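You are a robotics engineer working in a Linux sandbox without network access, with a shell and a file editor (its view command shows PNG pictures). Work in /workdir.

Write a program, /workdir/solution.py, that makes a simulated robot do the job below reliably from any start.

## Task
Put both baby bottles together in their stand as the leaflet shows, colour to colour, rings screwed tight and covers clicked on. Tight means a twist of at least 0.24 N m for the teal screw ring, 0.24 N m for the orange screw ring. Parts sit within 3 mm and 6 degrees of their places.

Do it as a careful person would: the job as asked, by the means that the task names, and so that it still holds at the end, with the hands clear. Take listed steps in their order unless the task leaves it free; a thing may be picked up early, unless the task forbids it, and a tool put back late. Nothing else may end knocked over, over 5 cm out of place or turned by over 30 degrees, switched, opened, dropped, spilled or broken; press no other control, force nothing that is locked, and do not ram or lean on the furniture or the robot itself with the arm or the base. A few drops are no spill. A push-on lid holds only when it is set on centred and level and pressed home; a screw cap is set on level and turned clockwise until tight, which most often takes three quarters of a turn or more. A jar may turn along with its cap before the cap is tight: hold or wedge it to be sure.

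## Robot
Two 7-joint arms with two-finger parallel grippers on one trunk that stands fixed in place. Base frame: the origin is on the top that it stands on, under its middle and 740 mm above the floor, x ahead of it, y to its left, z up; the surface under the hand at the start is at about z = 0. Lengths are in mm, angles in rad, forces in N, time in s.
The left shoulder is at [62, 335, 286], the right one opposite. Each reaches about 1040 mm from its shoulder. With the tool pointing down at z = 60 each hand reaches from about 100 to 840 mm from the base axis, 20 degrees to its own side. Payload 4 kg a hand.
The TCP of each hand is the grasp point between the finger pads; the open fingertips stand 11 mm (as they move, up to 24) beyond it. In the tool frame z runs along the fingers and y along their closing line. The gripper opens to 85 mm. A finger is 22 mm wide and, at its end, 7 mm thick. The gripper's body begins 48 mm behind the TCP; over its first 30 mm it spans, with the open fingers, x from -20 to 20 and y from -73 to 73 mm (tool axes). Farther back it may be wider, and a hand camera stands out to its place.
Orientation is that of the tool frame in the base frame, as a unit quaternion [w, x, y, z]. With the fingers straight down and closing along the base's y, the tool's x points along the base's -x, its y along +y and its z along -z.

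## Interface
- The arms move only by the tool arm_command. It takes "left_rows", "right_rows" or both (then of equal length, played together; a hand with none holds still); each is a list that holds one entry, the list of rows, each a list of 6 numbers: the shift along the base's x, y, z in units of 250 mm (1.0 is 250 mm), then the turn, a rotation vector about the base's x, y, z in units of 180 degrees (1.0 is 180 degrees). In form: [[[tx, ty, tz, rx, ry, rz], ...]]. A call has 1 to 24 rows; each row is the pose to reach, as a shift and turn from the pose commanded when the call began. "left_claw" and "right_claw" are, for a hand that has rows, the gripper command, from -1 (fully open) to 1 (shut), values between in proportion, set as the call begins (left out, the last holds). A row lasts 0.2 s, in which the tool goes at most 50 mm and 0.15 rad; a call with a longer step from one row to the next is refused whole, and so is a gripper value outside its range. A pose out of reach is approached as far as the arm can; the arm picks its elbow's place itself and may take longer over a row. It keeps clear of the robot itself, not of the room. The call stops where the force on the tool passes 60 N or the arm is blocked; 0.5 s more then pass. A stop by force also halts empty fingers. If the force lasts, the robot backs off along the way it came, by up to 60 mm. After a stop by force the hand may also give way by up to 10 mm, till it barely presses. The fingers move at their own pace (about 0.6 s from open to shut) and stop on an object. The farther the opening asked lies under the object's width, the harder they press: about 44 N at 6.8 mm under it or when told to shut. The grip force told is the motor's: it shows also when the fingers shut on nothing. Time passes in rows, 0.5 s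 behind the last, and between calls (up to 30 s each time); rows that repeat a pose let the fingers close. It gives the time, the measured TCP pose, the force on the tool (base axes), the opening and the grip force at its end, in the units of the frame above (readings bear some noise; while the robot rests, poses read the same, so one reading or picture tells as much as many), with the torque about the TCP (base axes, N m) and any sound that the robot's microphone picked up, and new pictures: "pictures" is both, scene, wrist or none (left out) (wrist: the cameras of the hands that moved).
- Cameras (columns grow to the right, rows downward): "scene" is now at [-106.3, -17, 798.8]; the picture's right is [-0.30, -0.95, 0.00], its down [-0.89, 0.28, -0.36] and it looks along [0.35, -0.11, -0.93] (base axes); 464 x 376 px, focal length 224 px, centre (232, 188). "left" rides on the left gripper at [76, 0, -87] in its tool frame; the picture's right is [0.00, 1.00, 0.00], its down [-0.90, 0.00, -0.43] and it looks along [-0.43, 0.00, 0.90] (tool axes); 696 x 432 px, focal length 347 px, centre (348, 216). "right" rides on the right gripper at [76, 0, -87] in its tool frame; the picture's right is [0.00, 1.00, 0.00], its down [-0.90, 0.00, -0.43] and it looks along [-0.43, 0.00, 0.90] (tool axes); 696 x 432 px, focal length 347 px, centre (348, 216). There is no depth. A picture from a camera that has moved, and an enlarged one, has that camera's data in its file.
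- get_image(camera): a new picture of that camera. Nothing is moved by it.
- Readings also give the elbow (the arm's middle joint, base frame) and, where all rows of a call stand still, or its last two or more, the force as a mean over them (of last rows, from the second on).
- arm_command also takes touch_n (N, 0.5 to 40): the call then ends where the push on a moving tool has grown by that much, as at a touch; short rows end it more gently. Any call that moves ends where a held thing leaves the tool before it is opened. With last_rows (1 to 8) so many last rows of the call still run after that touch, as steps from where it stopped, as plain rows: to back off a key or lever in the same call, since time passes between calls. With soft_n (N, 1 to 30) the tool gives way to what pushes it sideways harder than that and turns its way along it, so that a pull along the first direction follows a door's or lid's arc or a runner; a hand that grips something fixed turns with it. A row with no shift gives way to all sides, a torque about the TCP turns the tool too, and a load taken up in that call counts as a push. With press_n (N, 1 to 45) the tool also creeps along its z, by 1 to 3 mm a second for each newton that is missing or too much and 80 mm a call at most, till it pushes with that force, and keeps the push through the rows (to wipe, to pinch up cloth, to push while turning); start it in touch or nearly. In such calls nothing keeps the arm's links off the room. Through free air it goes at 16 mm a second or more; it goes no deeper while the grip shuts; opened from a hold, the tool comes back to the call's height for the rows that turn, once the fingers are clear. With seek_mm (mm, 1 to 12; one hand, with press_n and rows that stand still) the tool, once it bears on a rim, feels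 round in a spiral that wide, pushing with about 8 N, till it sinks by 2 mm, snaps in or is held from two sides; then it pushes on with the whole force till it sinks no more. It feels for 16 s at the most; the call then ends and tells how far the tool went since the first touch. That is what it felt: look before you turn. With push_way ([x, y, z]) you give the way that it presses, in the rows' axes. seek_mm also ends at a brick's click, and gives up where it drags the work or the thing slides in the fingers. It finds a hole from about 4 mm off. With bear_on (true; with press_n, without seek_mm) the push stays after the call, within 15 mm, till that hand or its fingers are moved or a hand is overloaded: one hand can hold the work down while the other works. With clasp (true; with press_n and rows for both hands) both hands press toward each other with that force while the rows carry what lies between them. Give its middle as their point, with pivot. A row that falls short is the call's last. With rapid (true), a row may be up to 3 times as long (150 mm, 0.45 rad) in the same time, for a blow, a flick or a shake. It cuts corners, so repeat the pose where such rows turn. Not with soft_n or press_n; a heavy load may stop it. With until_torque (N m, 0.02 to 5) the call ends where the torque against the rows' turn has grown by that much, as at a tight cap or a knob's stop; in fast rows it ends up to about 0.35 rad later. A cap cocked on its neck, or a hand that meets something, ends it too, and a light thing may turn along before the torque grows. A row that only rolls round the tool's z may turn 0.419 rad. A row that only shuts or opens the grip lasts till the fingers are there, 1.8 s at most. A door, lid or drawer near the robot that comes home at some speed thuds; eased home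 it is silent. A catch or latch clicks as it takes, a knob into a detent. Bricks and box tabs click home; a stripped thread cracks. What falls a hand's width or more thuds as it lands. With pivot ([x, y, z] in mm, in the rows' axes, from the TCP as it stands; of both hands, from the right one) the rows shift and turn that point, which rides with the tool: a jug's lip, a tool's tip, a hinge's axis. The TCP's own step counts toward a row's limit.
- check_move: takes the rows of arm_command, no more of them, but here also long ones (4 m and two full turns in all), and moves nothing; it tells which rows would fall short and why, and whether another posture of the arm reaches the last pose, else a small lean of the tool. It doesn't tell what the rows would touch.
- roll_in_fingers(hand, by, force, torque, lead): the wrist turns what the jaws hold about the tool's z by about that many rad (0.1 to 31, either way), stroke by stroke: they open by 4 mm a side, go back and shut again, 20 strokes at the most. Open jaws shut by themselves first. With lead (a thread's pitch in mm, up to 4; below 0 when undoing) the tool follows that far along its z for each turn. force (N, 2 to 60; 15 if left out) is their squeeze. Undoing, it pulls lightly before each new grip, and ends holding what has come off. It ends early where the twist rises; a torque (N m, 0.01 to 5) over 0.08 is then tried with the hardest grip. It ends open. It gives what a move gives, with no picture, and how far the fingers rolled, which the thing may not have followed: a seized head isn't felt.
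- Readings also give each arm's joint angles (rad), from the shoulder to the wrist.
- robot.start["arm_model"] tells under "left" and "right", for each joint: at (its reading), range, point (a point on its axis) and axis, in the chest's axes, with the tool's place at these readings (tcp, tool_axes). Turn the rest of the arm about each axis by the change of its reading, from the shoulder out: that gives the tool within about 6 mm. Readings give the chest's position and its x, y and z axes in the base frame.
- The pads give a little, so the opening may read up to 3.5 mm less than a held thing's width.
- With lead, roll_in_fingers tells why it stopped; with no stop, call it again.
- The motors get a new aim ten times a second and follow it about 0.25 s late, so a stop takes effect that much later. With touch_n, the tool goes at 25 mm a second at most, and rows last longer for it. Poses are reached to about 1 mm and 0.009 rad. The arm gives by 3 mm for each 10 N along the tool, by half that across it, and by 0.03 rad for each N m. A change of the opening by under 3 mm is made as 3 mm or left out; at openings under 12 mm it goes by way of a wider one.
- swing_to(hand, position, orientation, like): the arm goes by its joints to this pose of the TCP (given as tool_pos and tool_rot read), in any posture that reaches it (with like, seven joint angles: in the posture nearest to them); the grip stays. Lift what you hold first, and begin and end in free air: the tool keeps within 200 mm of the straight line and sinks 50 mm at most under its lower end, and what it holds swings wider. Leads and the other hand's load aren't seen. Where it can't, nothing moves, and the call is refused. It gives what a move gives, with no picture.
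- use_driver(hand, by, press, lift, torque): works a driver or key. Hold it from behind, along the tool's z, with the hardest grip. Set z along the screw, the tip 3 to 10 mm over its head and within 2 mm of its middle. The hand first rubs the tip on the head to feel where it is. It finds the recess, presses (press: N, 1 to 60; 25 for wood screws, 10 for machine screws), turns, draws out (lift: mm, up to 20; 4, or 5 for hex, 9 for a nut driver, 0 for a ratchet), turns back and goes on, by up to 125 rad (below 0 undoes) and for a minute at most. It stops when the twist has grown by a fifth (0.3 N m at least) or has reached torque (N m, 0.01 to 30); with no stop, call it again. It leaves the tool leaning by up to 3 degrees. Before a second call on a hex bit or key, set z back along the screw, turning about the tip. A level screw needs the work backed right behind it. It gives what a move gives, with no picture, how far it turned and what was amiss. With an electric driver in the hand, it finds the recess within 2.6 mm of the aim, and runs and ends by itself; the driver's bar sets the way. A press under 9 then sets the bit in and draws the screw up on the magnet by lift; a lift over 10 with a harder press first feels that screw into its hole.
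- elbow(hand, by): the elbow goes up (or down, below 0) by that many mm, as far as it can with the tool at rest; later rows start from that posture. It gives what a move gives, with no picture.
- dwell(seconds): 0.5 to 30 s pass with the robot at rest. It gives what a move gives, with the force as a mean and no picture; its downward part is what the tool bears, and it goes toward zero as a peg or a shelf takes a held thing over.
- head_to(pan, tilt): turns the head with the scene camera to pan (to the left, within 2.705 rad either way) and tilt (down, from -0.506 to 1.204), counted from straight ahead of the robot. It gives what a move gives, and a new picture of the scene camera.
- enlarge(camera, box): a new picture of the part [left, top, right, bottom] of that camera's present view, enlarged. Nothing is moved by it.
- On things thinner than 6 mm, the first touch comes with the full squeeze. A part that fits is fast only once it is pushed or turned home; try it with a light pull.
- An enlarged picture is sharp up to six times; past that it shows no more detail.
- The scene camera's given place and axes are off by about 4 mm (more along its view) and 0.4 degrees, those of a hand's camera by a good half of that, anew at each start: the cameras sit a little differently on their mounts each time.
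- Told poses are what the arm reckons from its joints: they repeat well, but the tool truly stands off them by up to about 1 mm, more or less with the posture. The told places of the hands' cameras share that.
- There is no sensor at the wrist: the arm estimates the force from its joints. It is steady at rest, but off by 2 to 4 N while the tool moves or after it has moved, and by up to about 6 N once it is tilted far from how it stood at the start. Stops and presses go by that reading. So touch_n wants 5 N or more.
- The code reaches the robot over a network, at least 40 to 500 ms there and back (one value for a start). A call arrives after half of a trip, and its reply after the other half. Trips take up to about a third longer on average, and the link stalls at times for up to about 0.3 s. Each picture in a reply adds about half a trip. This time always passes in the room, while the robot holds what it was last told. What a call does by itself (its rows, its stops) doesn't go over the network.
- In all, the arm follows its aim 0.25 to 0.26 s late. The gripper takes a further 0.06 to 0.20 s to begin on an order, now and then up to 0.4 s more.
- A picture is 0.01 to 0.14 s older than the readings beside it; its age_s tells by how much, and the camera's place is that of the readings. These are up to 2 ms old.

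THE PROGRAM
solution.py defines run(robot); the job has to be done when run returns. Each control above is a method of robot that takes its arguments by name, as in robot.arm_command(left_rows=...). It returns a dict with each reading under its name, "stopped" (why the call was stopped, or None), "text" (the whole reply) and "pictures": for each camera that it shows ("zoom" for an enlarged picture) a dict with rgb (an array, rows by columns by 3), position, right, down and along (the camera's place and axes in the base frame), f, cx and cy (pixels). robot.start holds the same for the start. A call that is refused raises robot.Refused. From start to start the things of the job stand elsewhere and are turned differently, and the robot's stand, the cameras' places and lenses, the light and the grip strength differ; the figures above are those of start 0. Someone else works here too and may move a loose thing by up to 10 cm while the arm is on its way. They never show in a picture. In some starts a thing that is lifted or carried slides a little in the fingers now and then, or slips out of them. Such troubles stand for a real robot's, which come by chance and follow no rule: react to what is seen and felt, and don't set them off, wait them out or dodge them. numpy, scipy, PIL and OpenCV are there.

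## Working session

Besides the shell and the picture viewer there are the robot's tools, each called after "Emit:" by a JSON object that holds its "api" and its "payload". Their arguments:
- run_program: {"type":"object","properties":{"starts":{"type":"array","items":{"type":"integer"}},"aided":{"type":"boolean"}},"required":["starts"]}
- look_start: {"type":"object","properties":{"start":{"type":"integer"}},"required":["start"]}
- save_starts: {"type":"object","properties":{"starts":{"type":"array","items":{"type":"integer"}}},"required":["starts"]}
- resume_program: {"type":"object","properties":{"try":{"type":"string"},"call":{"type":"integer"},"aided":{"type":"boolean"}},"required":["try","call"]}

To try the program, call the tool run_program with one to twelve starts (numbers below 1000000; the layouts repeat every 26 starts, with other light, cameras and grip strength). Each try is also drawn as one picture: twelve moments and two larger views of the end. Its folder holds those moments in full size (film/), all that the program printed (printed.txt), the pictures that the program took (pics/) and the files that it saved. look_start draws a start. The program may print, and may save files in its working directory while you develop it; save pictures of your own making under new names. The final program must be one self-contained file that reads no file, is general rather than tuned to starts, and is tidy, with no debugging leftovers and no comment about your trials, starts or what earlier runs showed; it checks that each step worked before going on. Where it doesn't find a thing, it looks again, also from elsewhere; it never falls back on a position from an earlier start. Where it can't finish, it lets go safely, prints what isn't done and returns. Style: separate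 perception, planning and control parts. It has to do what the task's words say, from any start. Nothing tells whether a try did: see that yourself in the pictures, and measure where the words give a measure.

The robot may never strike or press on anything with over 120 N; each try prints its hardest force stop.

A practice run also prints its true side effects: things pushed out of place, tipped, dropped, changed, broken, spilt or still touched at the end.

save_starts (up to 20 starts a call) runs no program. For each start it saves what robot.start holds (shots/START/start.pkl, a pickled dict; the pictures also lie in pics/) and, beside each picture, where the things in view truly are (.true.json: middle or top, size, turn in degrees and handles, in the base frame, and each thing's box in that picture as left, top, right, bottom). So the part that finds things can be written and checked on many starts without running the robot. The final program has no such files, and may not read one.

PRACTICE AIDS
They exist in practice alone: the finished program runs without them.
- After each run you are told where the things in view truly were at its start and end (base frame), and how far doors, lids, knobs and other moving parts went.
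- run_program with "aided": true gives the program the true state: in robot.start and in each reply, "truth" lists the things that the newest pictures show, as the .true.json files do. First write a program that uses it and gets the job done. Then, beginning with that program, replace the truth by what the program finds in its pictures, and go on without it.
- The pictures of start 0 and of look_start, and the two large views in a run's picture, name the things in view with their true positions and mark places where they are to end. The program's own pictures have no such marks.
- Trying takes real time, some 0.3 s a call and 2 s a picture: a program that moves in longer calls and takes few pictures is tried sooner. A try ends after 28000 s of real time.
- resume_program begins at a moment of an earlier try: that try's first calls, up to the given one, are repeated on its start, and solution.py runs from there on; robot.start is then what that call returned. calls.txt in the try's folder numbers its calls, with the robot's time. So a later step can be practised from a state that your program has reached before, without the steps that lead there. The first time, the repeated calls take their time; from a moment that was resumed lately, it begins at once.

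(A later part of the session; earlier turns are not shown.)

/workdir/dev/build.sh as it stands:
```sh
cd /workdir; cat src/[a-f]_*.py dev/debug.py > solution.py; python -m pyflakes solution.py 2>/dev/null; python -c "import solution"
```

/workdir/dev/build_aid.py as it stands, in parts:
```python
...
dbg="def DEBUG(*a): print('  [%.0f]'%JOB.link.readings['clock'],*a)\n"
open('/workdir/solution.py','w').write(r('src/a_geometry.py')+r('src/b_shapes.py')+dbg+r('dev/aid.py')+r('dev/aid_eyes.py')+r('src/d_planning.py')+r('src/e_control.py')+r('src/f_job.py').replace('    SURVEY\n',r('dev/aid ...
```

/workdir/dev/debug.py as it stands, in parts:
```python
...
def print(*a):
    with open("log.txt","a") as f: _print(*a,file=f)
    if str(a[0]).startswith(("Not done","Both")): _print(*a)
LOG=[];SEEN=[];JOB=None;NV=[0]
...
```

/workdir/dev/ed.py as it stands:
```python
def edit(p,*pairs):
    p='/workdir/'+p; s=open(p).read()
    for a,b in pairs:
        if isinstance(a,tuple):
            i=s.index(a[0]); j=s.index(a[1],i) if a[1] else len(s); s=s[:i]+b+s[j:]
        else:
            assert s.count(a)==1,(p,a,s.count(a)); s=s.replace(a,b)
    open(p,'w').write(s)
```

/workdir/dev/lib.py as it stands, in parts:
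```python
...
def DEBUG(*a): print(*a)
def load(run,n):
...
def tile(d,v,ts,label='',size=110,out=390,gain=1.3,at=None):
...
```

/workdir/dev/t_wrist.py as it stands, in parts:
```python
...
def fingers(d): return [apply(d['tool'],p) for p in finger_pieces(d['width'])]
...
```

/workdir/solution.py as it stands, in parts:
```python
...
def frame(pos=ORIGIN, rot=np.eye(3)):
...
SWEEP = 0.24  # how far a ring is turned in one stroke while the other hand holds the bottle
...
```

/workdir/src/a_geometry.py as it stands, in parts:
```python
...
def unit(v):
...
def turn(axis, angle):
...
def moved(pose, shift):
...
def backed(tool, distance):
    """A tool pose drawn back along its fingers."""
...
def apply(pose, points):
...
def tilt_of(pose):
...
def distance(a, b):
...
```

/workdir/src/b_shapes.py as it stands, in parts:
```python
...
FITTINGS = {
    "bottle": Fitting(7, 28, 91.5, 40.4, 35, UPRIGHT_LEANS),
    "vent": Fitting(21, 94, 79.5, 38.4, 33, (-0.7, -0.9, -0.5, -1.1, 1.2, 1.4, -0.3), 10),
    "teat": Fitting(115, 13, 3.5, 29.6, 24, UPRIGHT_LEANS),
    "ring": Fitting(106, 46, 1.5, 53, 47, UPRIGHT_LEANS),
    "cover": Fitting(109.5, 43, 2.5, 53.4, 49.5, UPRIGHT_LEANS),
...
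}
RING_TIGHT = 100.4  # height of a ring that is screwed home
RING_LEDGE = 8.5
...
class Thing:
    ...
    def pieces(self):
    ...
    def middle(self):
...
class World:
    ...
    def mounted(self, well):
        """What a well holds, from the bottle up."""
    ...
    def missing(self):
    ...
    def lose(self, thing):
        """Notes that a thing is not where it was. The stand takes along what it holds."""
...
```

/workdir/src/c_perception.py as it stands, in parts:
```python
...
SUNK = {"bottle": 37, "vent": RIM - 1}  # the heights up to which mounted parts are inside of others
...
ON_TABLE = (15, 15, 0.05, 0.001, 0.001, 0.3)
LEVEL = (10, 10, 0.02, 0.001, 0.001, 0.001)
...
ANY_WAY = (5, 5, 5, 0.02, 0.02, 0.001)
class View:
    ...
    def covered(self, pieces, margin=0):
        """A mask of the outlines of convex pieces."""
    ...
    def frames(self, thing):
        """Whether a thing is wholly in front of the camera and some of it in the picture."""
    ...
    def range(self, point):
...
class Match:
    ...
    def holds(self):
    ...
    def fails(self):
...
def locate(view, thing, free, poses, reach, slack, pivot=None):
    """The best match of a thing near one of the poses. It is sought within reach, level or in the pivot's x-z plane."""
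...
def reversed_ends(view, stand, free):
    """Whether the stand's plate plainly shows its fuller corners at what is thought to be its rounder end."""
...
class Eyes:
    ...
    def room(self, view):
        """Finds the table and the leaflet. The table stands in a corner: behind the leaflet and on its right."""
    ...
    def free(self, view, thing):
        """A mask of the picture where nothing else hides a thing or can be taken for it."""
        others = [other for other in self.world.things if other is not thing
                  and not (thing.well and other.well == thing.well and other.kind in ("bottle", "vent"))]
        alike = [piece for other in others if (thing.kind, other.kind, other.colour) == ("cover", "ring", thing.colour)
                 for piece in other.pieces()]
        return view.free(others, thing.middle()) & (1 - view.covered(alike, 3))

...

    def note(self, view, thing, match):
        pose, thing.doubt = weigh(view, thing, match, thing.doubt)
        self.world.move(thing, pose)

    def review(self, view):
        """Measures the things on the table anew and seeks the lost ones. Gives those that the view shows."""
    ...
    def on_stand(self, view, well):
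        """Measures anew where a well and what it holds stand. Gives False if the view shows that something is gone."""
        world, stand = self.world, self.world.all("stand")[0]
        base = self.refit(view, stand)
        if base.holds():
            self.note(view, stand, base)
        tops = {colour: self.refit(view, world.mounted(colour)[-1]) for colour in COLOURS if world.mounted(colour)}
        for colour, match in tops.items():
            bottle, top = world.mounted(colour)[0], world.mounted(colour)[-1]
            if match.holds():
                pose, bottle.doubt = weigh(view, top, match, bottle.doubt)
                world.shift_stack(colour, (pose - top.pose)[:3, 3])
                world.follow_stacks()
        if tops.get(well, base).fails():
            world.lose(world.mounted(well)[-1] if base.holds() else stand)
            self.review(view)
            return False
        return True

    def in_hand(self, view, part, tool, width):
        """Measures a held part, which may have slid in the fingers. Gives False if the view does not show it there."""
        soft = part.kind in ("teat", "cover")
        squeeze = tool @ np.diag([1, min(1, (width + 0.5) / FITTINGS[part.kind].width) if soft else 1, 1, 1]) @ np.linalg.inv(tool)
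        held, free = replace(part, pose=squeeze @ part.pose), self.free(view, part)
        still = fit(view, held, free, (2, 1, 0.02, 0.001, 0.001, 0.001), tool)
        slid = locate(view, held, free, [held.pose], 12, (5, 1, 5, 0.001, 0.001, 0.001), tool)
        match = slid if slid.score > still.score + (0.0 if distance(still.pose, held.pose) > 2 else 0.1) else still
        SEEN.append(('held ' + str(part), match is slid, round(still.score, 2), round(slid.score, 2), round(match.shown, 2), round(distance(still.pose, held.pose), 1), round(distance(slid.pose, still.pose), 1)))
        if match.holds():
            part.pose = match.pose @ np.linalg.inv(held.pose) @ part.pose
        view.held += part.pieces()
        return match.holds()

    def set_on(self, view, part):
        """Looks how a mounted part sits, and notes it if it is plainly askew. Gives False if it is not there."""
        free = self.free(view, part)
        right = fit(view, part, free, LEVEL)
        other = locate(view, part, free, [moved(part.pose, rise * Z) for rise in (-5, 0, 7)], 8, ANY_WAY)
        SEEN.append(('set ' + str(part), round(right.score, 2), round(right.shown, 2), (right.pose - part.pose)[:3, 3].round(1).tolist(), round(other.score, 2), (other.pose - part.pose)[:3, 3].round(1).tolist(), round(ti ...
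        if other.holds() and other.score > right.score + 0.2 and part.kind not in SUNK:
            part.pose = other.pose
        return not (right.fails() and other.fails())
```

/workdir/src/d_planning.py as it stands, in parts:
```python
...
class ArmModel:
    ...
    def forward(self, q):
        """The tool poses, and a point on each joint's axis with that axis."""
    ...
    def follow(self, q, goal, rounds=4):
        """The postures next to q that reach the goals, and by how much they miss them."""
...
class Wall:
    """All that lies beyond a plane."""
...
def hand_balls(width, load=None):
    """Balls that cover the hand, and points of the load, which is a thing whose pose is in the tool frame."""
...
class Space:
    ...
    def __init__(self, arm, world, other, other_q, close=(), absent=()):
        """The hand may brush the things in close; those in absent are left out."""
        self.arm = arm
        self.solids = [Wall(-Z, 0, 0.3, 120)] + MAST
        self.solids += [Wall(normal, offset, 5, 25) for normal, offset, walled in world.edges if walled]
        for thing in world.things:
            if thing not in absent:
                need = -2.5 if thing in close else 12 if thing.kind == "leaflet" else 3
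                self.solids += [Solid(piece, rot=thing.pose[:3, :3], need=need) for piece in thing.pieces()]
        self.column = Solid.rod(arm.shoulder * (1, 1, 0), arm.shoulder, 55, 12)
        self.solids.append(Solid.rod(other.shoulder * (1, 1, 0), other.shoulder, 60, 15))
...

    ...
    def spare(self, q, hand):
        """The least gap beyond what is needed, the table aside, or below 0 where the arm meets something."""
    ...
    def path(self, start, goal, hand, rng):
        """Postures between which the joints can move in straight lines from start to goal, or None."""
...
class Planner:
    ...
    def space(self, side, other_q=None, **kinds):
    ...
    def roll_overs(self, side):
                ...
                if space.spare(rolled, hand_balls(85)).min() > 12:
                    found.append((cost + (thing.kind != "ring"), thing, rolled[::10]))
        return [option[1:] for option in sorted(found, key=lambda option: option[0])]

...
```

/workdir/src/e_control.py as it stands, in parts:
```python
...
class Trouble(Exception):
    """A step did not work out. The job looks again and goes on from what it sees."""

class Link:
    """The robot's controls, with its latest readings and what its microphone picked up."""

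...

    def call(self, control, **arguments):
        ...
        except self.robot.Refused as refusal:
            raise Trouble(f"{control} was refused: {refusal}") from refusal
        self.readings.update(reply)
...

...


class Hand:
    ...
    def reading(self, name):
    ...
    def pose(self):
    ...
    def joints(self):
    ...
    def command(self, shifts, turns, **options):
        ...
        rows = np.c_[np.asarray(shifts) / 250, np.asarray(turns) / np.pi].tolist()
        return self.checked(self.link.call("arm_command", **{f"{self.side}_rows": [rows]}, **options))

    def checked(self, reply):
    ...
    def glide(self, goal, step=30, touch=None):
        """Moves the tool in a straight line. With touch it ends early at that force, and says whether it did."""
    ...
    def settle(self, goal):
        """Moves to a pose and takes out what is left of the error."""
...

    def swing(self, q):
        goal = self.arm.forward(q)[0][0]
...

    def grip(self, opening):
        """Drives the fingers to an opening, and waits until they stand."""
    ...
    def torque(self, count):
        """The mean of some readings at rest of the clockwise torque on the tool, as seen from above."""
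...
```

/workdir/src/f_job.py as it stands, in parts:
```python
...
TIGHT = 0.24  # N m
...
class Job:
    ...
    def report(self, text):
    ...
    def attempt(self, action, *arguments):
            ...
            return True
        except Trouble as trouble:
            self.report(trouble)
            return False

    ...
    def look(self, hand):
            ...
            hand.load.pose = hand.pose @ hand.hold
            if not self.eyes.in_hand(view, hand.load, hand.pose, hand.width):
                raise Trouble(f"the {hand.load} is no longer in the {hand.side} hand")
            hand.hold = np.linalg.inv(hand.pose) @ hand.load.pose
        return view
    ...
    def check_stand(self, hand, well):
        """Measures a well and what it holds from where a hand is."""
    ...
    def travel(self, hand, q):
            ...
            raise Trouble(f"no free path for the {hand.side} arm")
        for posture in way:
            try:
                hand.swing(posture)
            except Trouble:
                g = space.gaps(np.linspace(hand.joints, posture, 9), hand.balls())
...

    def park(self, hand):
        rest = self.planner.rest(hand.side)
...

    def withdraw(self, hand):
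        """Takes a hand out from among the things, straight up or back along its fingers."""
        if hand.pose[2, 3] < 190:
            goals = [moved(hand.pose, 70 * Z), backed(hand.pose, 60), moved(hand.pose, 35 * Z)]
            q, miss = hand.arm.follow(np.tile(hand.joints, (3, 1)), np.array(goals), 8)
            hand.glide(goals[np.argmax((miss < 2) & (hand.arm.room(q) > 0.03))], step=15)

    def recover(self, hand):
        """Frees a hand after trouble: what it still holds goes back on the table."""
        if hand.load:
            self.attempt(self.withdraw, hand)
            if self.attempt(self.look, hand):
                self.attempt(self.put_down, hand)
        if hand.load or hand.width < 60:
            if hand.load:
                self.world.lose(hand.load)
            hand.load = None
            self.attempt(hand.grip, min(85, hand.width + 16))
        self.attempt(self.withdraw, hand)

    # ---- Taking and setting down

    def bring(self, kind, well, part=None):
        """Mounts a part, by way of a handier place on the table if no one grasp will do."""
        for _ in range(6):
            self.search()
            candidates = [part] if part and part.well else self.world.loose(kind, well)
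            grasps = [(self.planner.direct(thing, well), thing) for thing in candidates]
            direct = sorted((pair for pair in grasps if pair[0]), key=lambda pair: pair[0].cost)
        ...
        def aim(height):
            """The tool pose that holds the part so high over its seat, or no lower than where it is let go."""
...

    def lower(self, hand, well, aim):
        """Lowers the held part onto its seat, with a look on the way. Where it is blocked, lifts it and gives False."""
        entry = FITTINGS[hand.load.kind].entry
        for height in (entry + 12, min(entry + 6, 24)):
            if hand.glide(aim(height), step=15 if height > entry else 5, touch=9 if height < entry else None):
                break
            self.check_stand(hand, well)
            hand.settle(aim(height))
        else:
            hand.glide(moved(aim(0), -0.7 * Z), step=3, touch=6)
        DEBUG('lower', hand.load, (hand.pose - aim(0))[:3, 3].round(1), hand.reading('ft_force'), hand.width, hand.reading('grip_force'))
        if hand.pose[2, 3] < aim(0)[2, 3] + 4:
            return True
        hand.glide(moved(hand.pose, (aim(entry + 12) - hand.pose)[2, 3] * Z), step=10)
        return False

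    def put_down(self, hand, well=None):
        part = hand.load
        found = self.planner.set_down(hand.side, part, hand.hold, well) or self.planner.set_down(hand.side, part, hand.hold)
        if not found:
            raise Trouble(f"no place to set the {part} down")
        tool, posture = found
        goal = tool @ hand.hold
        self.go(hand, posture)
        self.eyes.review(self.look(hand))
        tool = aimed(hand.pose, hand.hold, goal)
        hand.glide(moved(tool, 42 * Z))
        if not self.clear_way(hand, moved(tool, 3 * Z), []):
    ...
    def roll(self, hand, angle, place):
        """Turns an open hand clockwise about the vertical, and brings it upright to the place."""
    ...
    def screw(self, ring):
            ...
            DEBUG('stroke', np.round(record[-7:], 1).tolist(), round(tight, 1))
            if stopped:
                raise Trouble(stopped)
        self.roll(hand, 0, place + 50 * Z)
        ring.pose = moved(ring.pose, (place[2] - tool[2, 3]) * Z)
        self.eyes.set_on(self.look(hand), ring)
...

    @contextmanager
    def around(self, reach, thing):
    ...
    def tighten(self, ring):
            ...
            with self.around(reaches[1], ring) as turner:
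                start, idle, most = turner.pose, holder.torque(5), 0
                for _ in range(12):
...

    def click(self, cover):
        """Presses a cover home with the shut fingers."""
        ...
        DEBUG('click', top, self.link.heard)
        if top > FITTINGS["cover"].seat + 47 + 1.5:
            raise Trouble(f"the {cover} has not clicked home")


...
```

View /workdir/view/v.png

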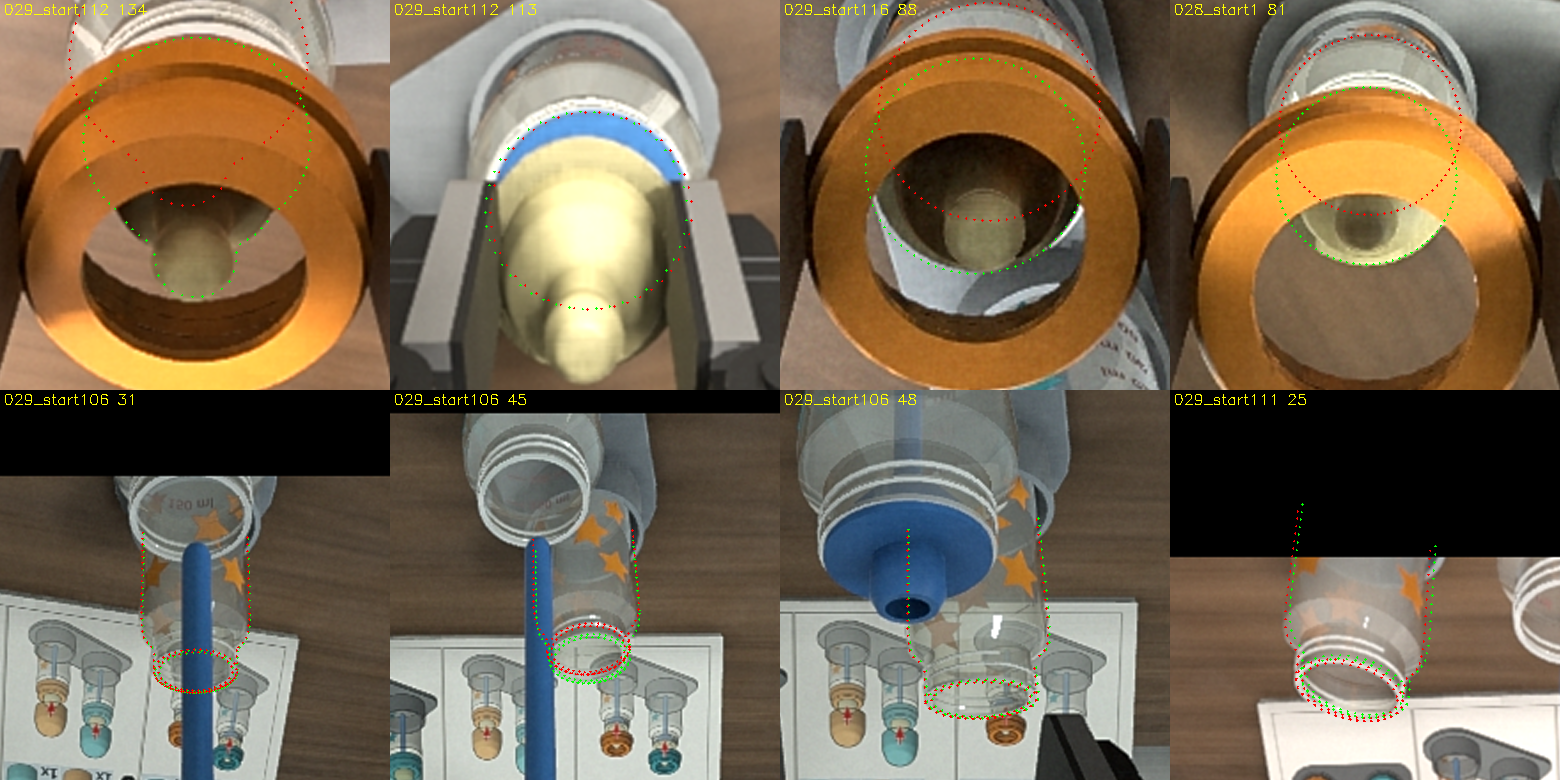

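```bash
cd /workdir; cp -r src dev/src_029; python3 - <<'E'
import sys; sys.path.insert(0,'dev')
from ed import edit
edit('src/c_perception.py',
(("""        alike = [piece for other in others if""","""    def note(self"""),
'''        alike = [piece for other in others for piece in other.pieces()
                 if (thing.kind, other.kind, other.colour) == ("cover", "ring", thing.colour)
                 or (thing.well and (thing.kind, other.kind) == ("bottle", "leaflet"))]
        return view.free(others, thing.middle()) & (1 - view.covered(alike, 3))

    def refit(self, view, thing):
        """Seeks a thing where it is thought to be, and close by if the view does not plainly show it there."""
        if view.range(thing.middle()) > 2 * view.f or not view.frames(thing):
            return Match(thing.pose, 0, 0)
        free, slack = self.free(view, thing), LEVEL if thing.well else ON_TABLE
        match = fit(view, thing, free, slack)
        if match.shown > 0.2 and match.score < 0.9:
            other = locate(view, thing, free, [thing.pose], 12 if thing.well else 20, slack)
            match = other if other.holds() and other.score > match.score + (0.15 if thing.well else 0) else match
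        if thing.kind == "stand" and match.holds() and not any(other.well for other in self.world.things):
            match.pose = match.pose @ turn(Z, np.pi * reversed_ends(view, replace(thing, pose=match.pose), free))
        SEEN.append((str(thing), thing.well, round(match.score, 2), round(match.shown, 2), round(distance(match.pose, thing.pose), 1)))
        return match

'''),
(("""        if tops.get(well, base).fails():""","""    def in_hand("""),
'''        if not tops.get(well, base).fails():
            return True
        if base.fails() or not any(match.holds() for match in (base, *tops.values())):
            world.lose(stand)
        elif world.mounted(well)[-1].kind == "bottle":
            return True
        else:
            world.lose(world.mounted(well)[-1])
        self.review(view)
        return False

'''),
(("""    def in_hand(""","""        held, free = replace(part"""),
'''    def in_hand(self, view, part, tool, width):
        """Measures a held part, which may have slid in the fingers. Gives False if the view shows that it is not there.

        A slide along the line of sight changes the picture little, so it has to show more plainly than one across."""
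        squeeze = tool @ np.diag([1, min(1, (width + 0.5) / FITTINGS[part.kind].width) if part.kind in SOFT else 1, 1, 1]) @ np.linalg.inv(tool)
'''),
("""        match = slid if slid.score > still.score + (0.0 if distance(still.pose, held.pose) > 2 else 0.1) else still
""","""        margin = 0.1 + 0.2 * (unit((slid.pose - still.pose)[:3, 3]) @ unit(held.middle() - view.eye))**2
        match = slid if slid.score > still.score + margin * (distance(still.pose, held.pose) < 2) else still
"""),
("""        view.held += part.pieces()
        return match.holds()
""","""        view.held += part.pieces()
        return match.score > 0.4 or match.shown < 0.5
"""),
(("""    def set_on(""","""        return not (right.fails() and other.fails())"""),
'''    def set_on(self, view, part):
        """Looks how a mounted part sits, and notes it if it is askew. Gives False if it is not there."""
        free = self.free(view, part)
        right = fit(view, part, free, LEVEL)
        SEEN.append(('set ' + str(part), round(right.score, 2), round(right.shown, 2), (right.pose - part.pose)[:3, 3].round(1).tolist()))
        if not right.fails() or part.kind in SUNK:
            return not right.fails()
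        other = locate(view, part, free, [moved(part.pose, rise * Z) for rise in (-5, 0, 7)], 8, ANY_WAY)
        SEEN.append(('other', round(other.score, 2), (other.pose - part.pose)[:3, 3].round(1).tolist(), round(tilt_of(other.pose), 2)))
        if other.holds():
            part.pose = other.pose
'''),
("""        return not (right.fails() and other.fails())""","""        return other.holds()"""),
)
edit('src/b_shapes.py',
("""RING_TIGHT = """,'''SOFT = ("teat", "cover")
RING_TIGHT = '''))
edit('src/d_planning.py',
("""found.append((cost + (thing.kind != "ring"), thing""","""found.append((cost + 100 * (thing.kind != "ring"), thing"""),
("""[Wall(-Z, 0, 0.3, 120)]""","""[Wall(-Z, 0, 0.3, 170 if world.missing() else 120)]"""))
edit('src/e_control.py',
('''class Link:''','''class Refusal(Trouble):
    """The robot did not take a call on, and nothing has moved."""


class Link:'''),
("""raise Trouble(f"{control} was refused""","""raise Refusal(f"{control} was refused"""),
("""        if stopped:
            raise Trouble(stopped)
        if count > 23:
""","""        if stopped and "left the tool" not in stopped:
            raise Trouble(stopped)
        if stopped or count > 23:
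"""),
(("""    def swing(""","""    def grip("""),
'''    def swing(self, q, halvings=4):
        """Goes to a posture by the joints. A swing that is refused is made in two."""
        goal = self.arm.forward(q)[0][0]
        orientation = np.roll(Rotation.from_matrix(goal[:3, :3]).as_quat(), 1)
        try:
            stopped = self.checked(self.link.call("swing_to", hand=self.side, position=goal[:3, 3].tolist(),
                                                  orientation=orientation.tolist(), like=q.tolist()))
        except Refusal:
            if not halvings:
                raise
            self.swing((self.joints + q) / 2, halvings - 1)
            return self.swing(q, halvings - 1)
        if stopped or distance(self.pose, goal) > 15:
            raise Trouble(stopped or f"the {self.side} arm did not arrive")

'''))
edit('src/f_job.py',
("""        except Trouble as trouble:
            self.report(trouble)
""","""        except Exception as trouble:
            if not isinstance(trouble, Trouble): DEBUG('CRASH', __import__('traceback').format_exc())
            self.report(trouble)
"""),
("""            if not self.eyes.in_hand(view, hand.load, hand.pose, hand.width):
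                raise Trouble(f"the {hand.load} is no longer in the {hand.side} hand")
""","""            if not hand.grips or not self.eyes.in_hand(view, hand.load, hand.pose, hand.width):
                raise Trouble(f"the {hand.load} has slipped in or out of the {hand.side} hand")
"""),
(("""        for posture in way:
""","""    def park("""),"""        for posture in way:
            hand.swing(posture)

"""),
(("""    def withdraw(""","""    # ---- Taking"""),
'''    def withdraw(self, hand):
        """Takes a hand and its load out from among the things, straight up or back along its fingers."""
        balls = hand.balls()
        rise = min(130, 170 - (apply(hand.pose, balls[:, :3])[:, 2] - balls[:, 3]).min())
        goals = np.array([moved(hand.pose, rise * Z), moved(hand.pose, 0.75 * rise * Z), moved(hand.pose, rise / 2 * Z),
                          backed(hand.pose, 60), moved(hand.pose, rise / 4 * Z)])
        q, miss = hand.arm.follow(np.tile(hand.joints, (len(goals), 1)), goals, 8)
        clear = self.planner.space(hand.side, absent=self.world.loose_things()).spare(q, hand_balls(hand.width)) > 0
        if rise > 20:
            hand.glide(goals[np.argmax(2 * ((miss < 2) & (hand.arm.room(q) > 0.03)) + clear)], step=15)

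    def recover(self, hand):
        """Frees a hand after trouble: what it still holds goes back on the table."""
        for _ in range(3):
            if hand.load and hand.grips:
                self.attempt(self.withdraw, hand)
                self.attempt(self.put_down, hand)
        if hand.load and hand.grips:
            self.attempt(hand.glide, moved(hand.pose, -hand.pose[2, 3] * Z), 10, 6)
        if hand.load or hand.width < 60:
            if hand.load:
                hand.load.pose = hand.pose @ hand.hold
                self.world.lose(hand.load)
            hand.load = None
            self.attempt(hand.grip, min(85, hand.width + 16))
        self.attempt(self.withdraw, hand)

'''),
(("""    def lower(""","""    def put_down("""),
'''    def lower(self, hand, well, aim):
        """Lowers the held part onto its seat, with looks on the way. Where it is blocked, lifts it and gives False."""
        part, fit = hand.load, FITTINGS[hand.load.kind]

        def sinks():
            hand.glide(moved(aim(0), -0.7 * Z), step=3, touch=6)
            DEBUG('lower', part, (hand.pose - aim(0))[:3, 3].round(1), hand.reading('ft_force'), hand.width, hand.reading('grip_force'))
            return hand.pose[2, 3] < aim(0)[2, 3] + 4

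        for height in (fit.entry + 12, min(fit.entry + 6, 24))[:1 if part.kind == "vent" else 2]:
            if hand.glide(aim(height), step=15 if height > fit.entry else 5, touch=9 if height < fit.entry else None):
                break
            self.check_stand(hand, well)
            hand.settle(aim(height))
        else:
            if part.kind == "vent":
                hand.glide(aim(24), step=5, touch=9)
            if sinks():
                return True
            if part.kind in SOFT and hand.pose[2, 3] < aim(14)[2, 3]:
                with hand.eased(fit.width - 0.6, fit.squeeze) as keep_eased:
                    if sinks():
                        return keep_eased()
        hand.glide(moved(hand.pose, (aim(fit.entry + 12) - hand.pose)[2, 3] * Z), step=10)
        return False

'''),
)
E
grep -n "def edit" -A8 dev/ed.py
```

```text
1:def edit(p,*pairs):
2-    p='/workdir/'+p; s=open(p).read()
3-    for a,b in pairs:
4-        if isinstance(a,tuple):
5-            i=s.index(a[0]); j=s.index(a[1],i) if a[1] else len(s); s=s[:i]+b+s[j:]
6-        else:
7-            assert s.count(a)==1,(p,a,s.count(a)); s=s.replace(a,b)
8-    open(p,'w').write(s)
```

```bash
cd /workdir; python3 - <<'E'
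import sys; sys.path.insert(0,'dev')
from ed import edit
edit('src/e_control.py',
('''        return self.checked(self.link.call("arm_command", **{f"{self.side}_rows": [rows]}, **options))
''','''        reply = self.link.call("arm_command", **{f"{self.side}_rows": [rows]}, **options)
        return reply["stopped"] if "touch_n" in options else self.checked(reply)
'''))
edit('src/f_job.py',
("absent=self.world.loose_things()","close=self.world.things"),
("""                with hand.eased(fit.width - 0.6, fit.squeeze) as keep_eased:
                    if sinks():
                        return keep_eased()
""","""                hand.grip(fit.width - 0.6)  # squeezed out of round, it jams
                if sinks():
                    return True
                hand.grip(fit.squeeze)
"""),
("""            if part.kind == "vent":
                hand.glide(aim(24), step=5, touch=9)
""",""),
("""            hand.glide(moved(aim(0), -0.7 * Z), step=3, touch=6)
            DEBUG""","""            hand.glide(moved(aim(0), -0.7 * Z), step=5 if part.kind == "vent" else 3, touch=6)
            DEBUG"""),
(("""        ring.pose = moved(ring.pose, (place[2] - tool[2, 3]) * Z)""","""    @contextmanager"""),
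'''        ring.pose = frame([*ring.pose[:2, 3], RING_TIGHT + max(0, place[2] - tight)])
        if ring.pose[2, 3] > RING_TIGHT + 2:
            raise Trouble(f"the {ring} has not run down its thread")

'''),
(("""                start, idle, most = turner.pose""","""    def click("""),
'''                start, idle = turner.pose, holder.torque(8)
                for stroke in range(12):
                    turner.grip(0)
                    if not (holder.grips and turner.grips):
                        raise Trouble(f"the hands missed the {bottle} or its ring")
                    for _ in range(4):
                        if turner.twist(SWEEP / 4, ring.pose[:3, 3]) or holder.torque(3) - idle > 2.2 * TIGHT:
                            break
                    twist = holder.torque(8) - idle
                    DEBUG('twist', round(twist, 2), round(idle, 2), holder.reading('torque'), turner.reading('torque'), holder.reading('grip_force'), turner.reading('grip_force'), holder.width, turner.width)
                    if twist > (1.7 if stroke < 4 else 1.3) * TIGHT:
                        return self.report(f"the {ring} took a twist of {twist:.2f} N m")
                    turner.grip(66)
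                    turner.settle(start)
        ring.pose = moved(ring.pose, 3 * Z)
        raise Trouble(f"the {ring} took only {twist:.2f} N m")

'''),
("""        if top > FITTINGS["cover"].seat + 47 + 1.5:
""","""        if top > FITTINGS["cover"].seat + 47 + 1.5:
            cover.pose = frame([*cover.pose[:2, 3], top - 47])
"""),
)
E
sed -i 's/    if str(a\[0\]).startswith(("Not done","Both")): _print(\*a)/    if str(a[0]).startswith(("Not done","Both")): _print(str(a[0])[:70])/' dev/debug.py
cat > dev/log.sh <<'E'
# usage: log.sh RUN [pattern] [width]: compact log
grep -v "cand " /workdir/runs/$1/log.txt | grep -E "${2:-^[0-9]|^  \[|^[A-Z]}" | sed 's/np.float64//g' | cut -c1-${3:-220}
E
cat > dev/sum.sh <<'E'
# usage: sum.sh BATCH : troubles of each run
for d in /workdir/runs/$1_*; do echo "== ${d##*/} $(grep -c 'is in place' $d/log.txt) steps, $(tail -1 $d/calls.txt | cut -d' ' -f2) s, twist $(grep -o 'twist of [0-9.]*' $d/log.txt | cut -c10- | tr '\n' ' ') $(tail -1 $d/log.txt | cut -c1-30)"; grep -E "^[0-9]+ s:|CRASH|Error|INJECT" $d/log.txt | grep -v -E "is in place|took a twist" | cut -c1-${2:-110} | head -${3:-8}; done
E
sh dev/build.sh; python3 -m pyflakes solution.py 2>/dev/null | head; cd dev; OMP_NUM_THREADS=1 python3 t_stack.py '029*'
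```

```text
stand 210 score [0.56 0.65 0.77 0.89] err [1.2  2.02 2.65 3.67]
bottle 142 score [0.49 0.6  0.72 0.88] err [1.17 2.48 3.27 4.01]
    0.49 shown 0.84 err 3.5 steep 0.34 029_start109 34
    0.83 shown 0.60 err 4.0 steep 0.54 029_start111 26
vent 93 score [0.83 0.87 0.91 1.  ] err [1.44 2.76 3.12 3.23]
teat 43 score [0.72 0.72 0.93 1.  ] err [1.22 2.36 4.76 6.26]
    0.96 shown 1.00 err 4.4 steep 0.20 029_start108 84
    0.93 shown 1.00 err 6.3 steep 0.28 029_start112 127
    0.94 shown 0.80 err 4.5 steep 0.31 029_start116 77
ring 67 score [0.8  0.82 0.89 1.  ] err [1.24 2.84 5.05 6.2 ]
    0.98 shown 0.52 err 4.9 steep 0.48 029_start112 127
    0.92 shown 0.53 err 4.2 steep 0.41 029_start112 148
    0.95 shown 0.53 err 5.1 steep 0.48 029_start112 148
    0.99 shown 0.52 err 6.2 steep 0.34 029_start116 102
    0.95 shown 0.53 err 4.2 steep 0.48 029_start116 102
cover 9 score [0.71 0.73 0.84 0.93] err [0.82 2.88 2.9  2.9 ]
```

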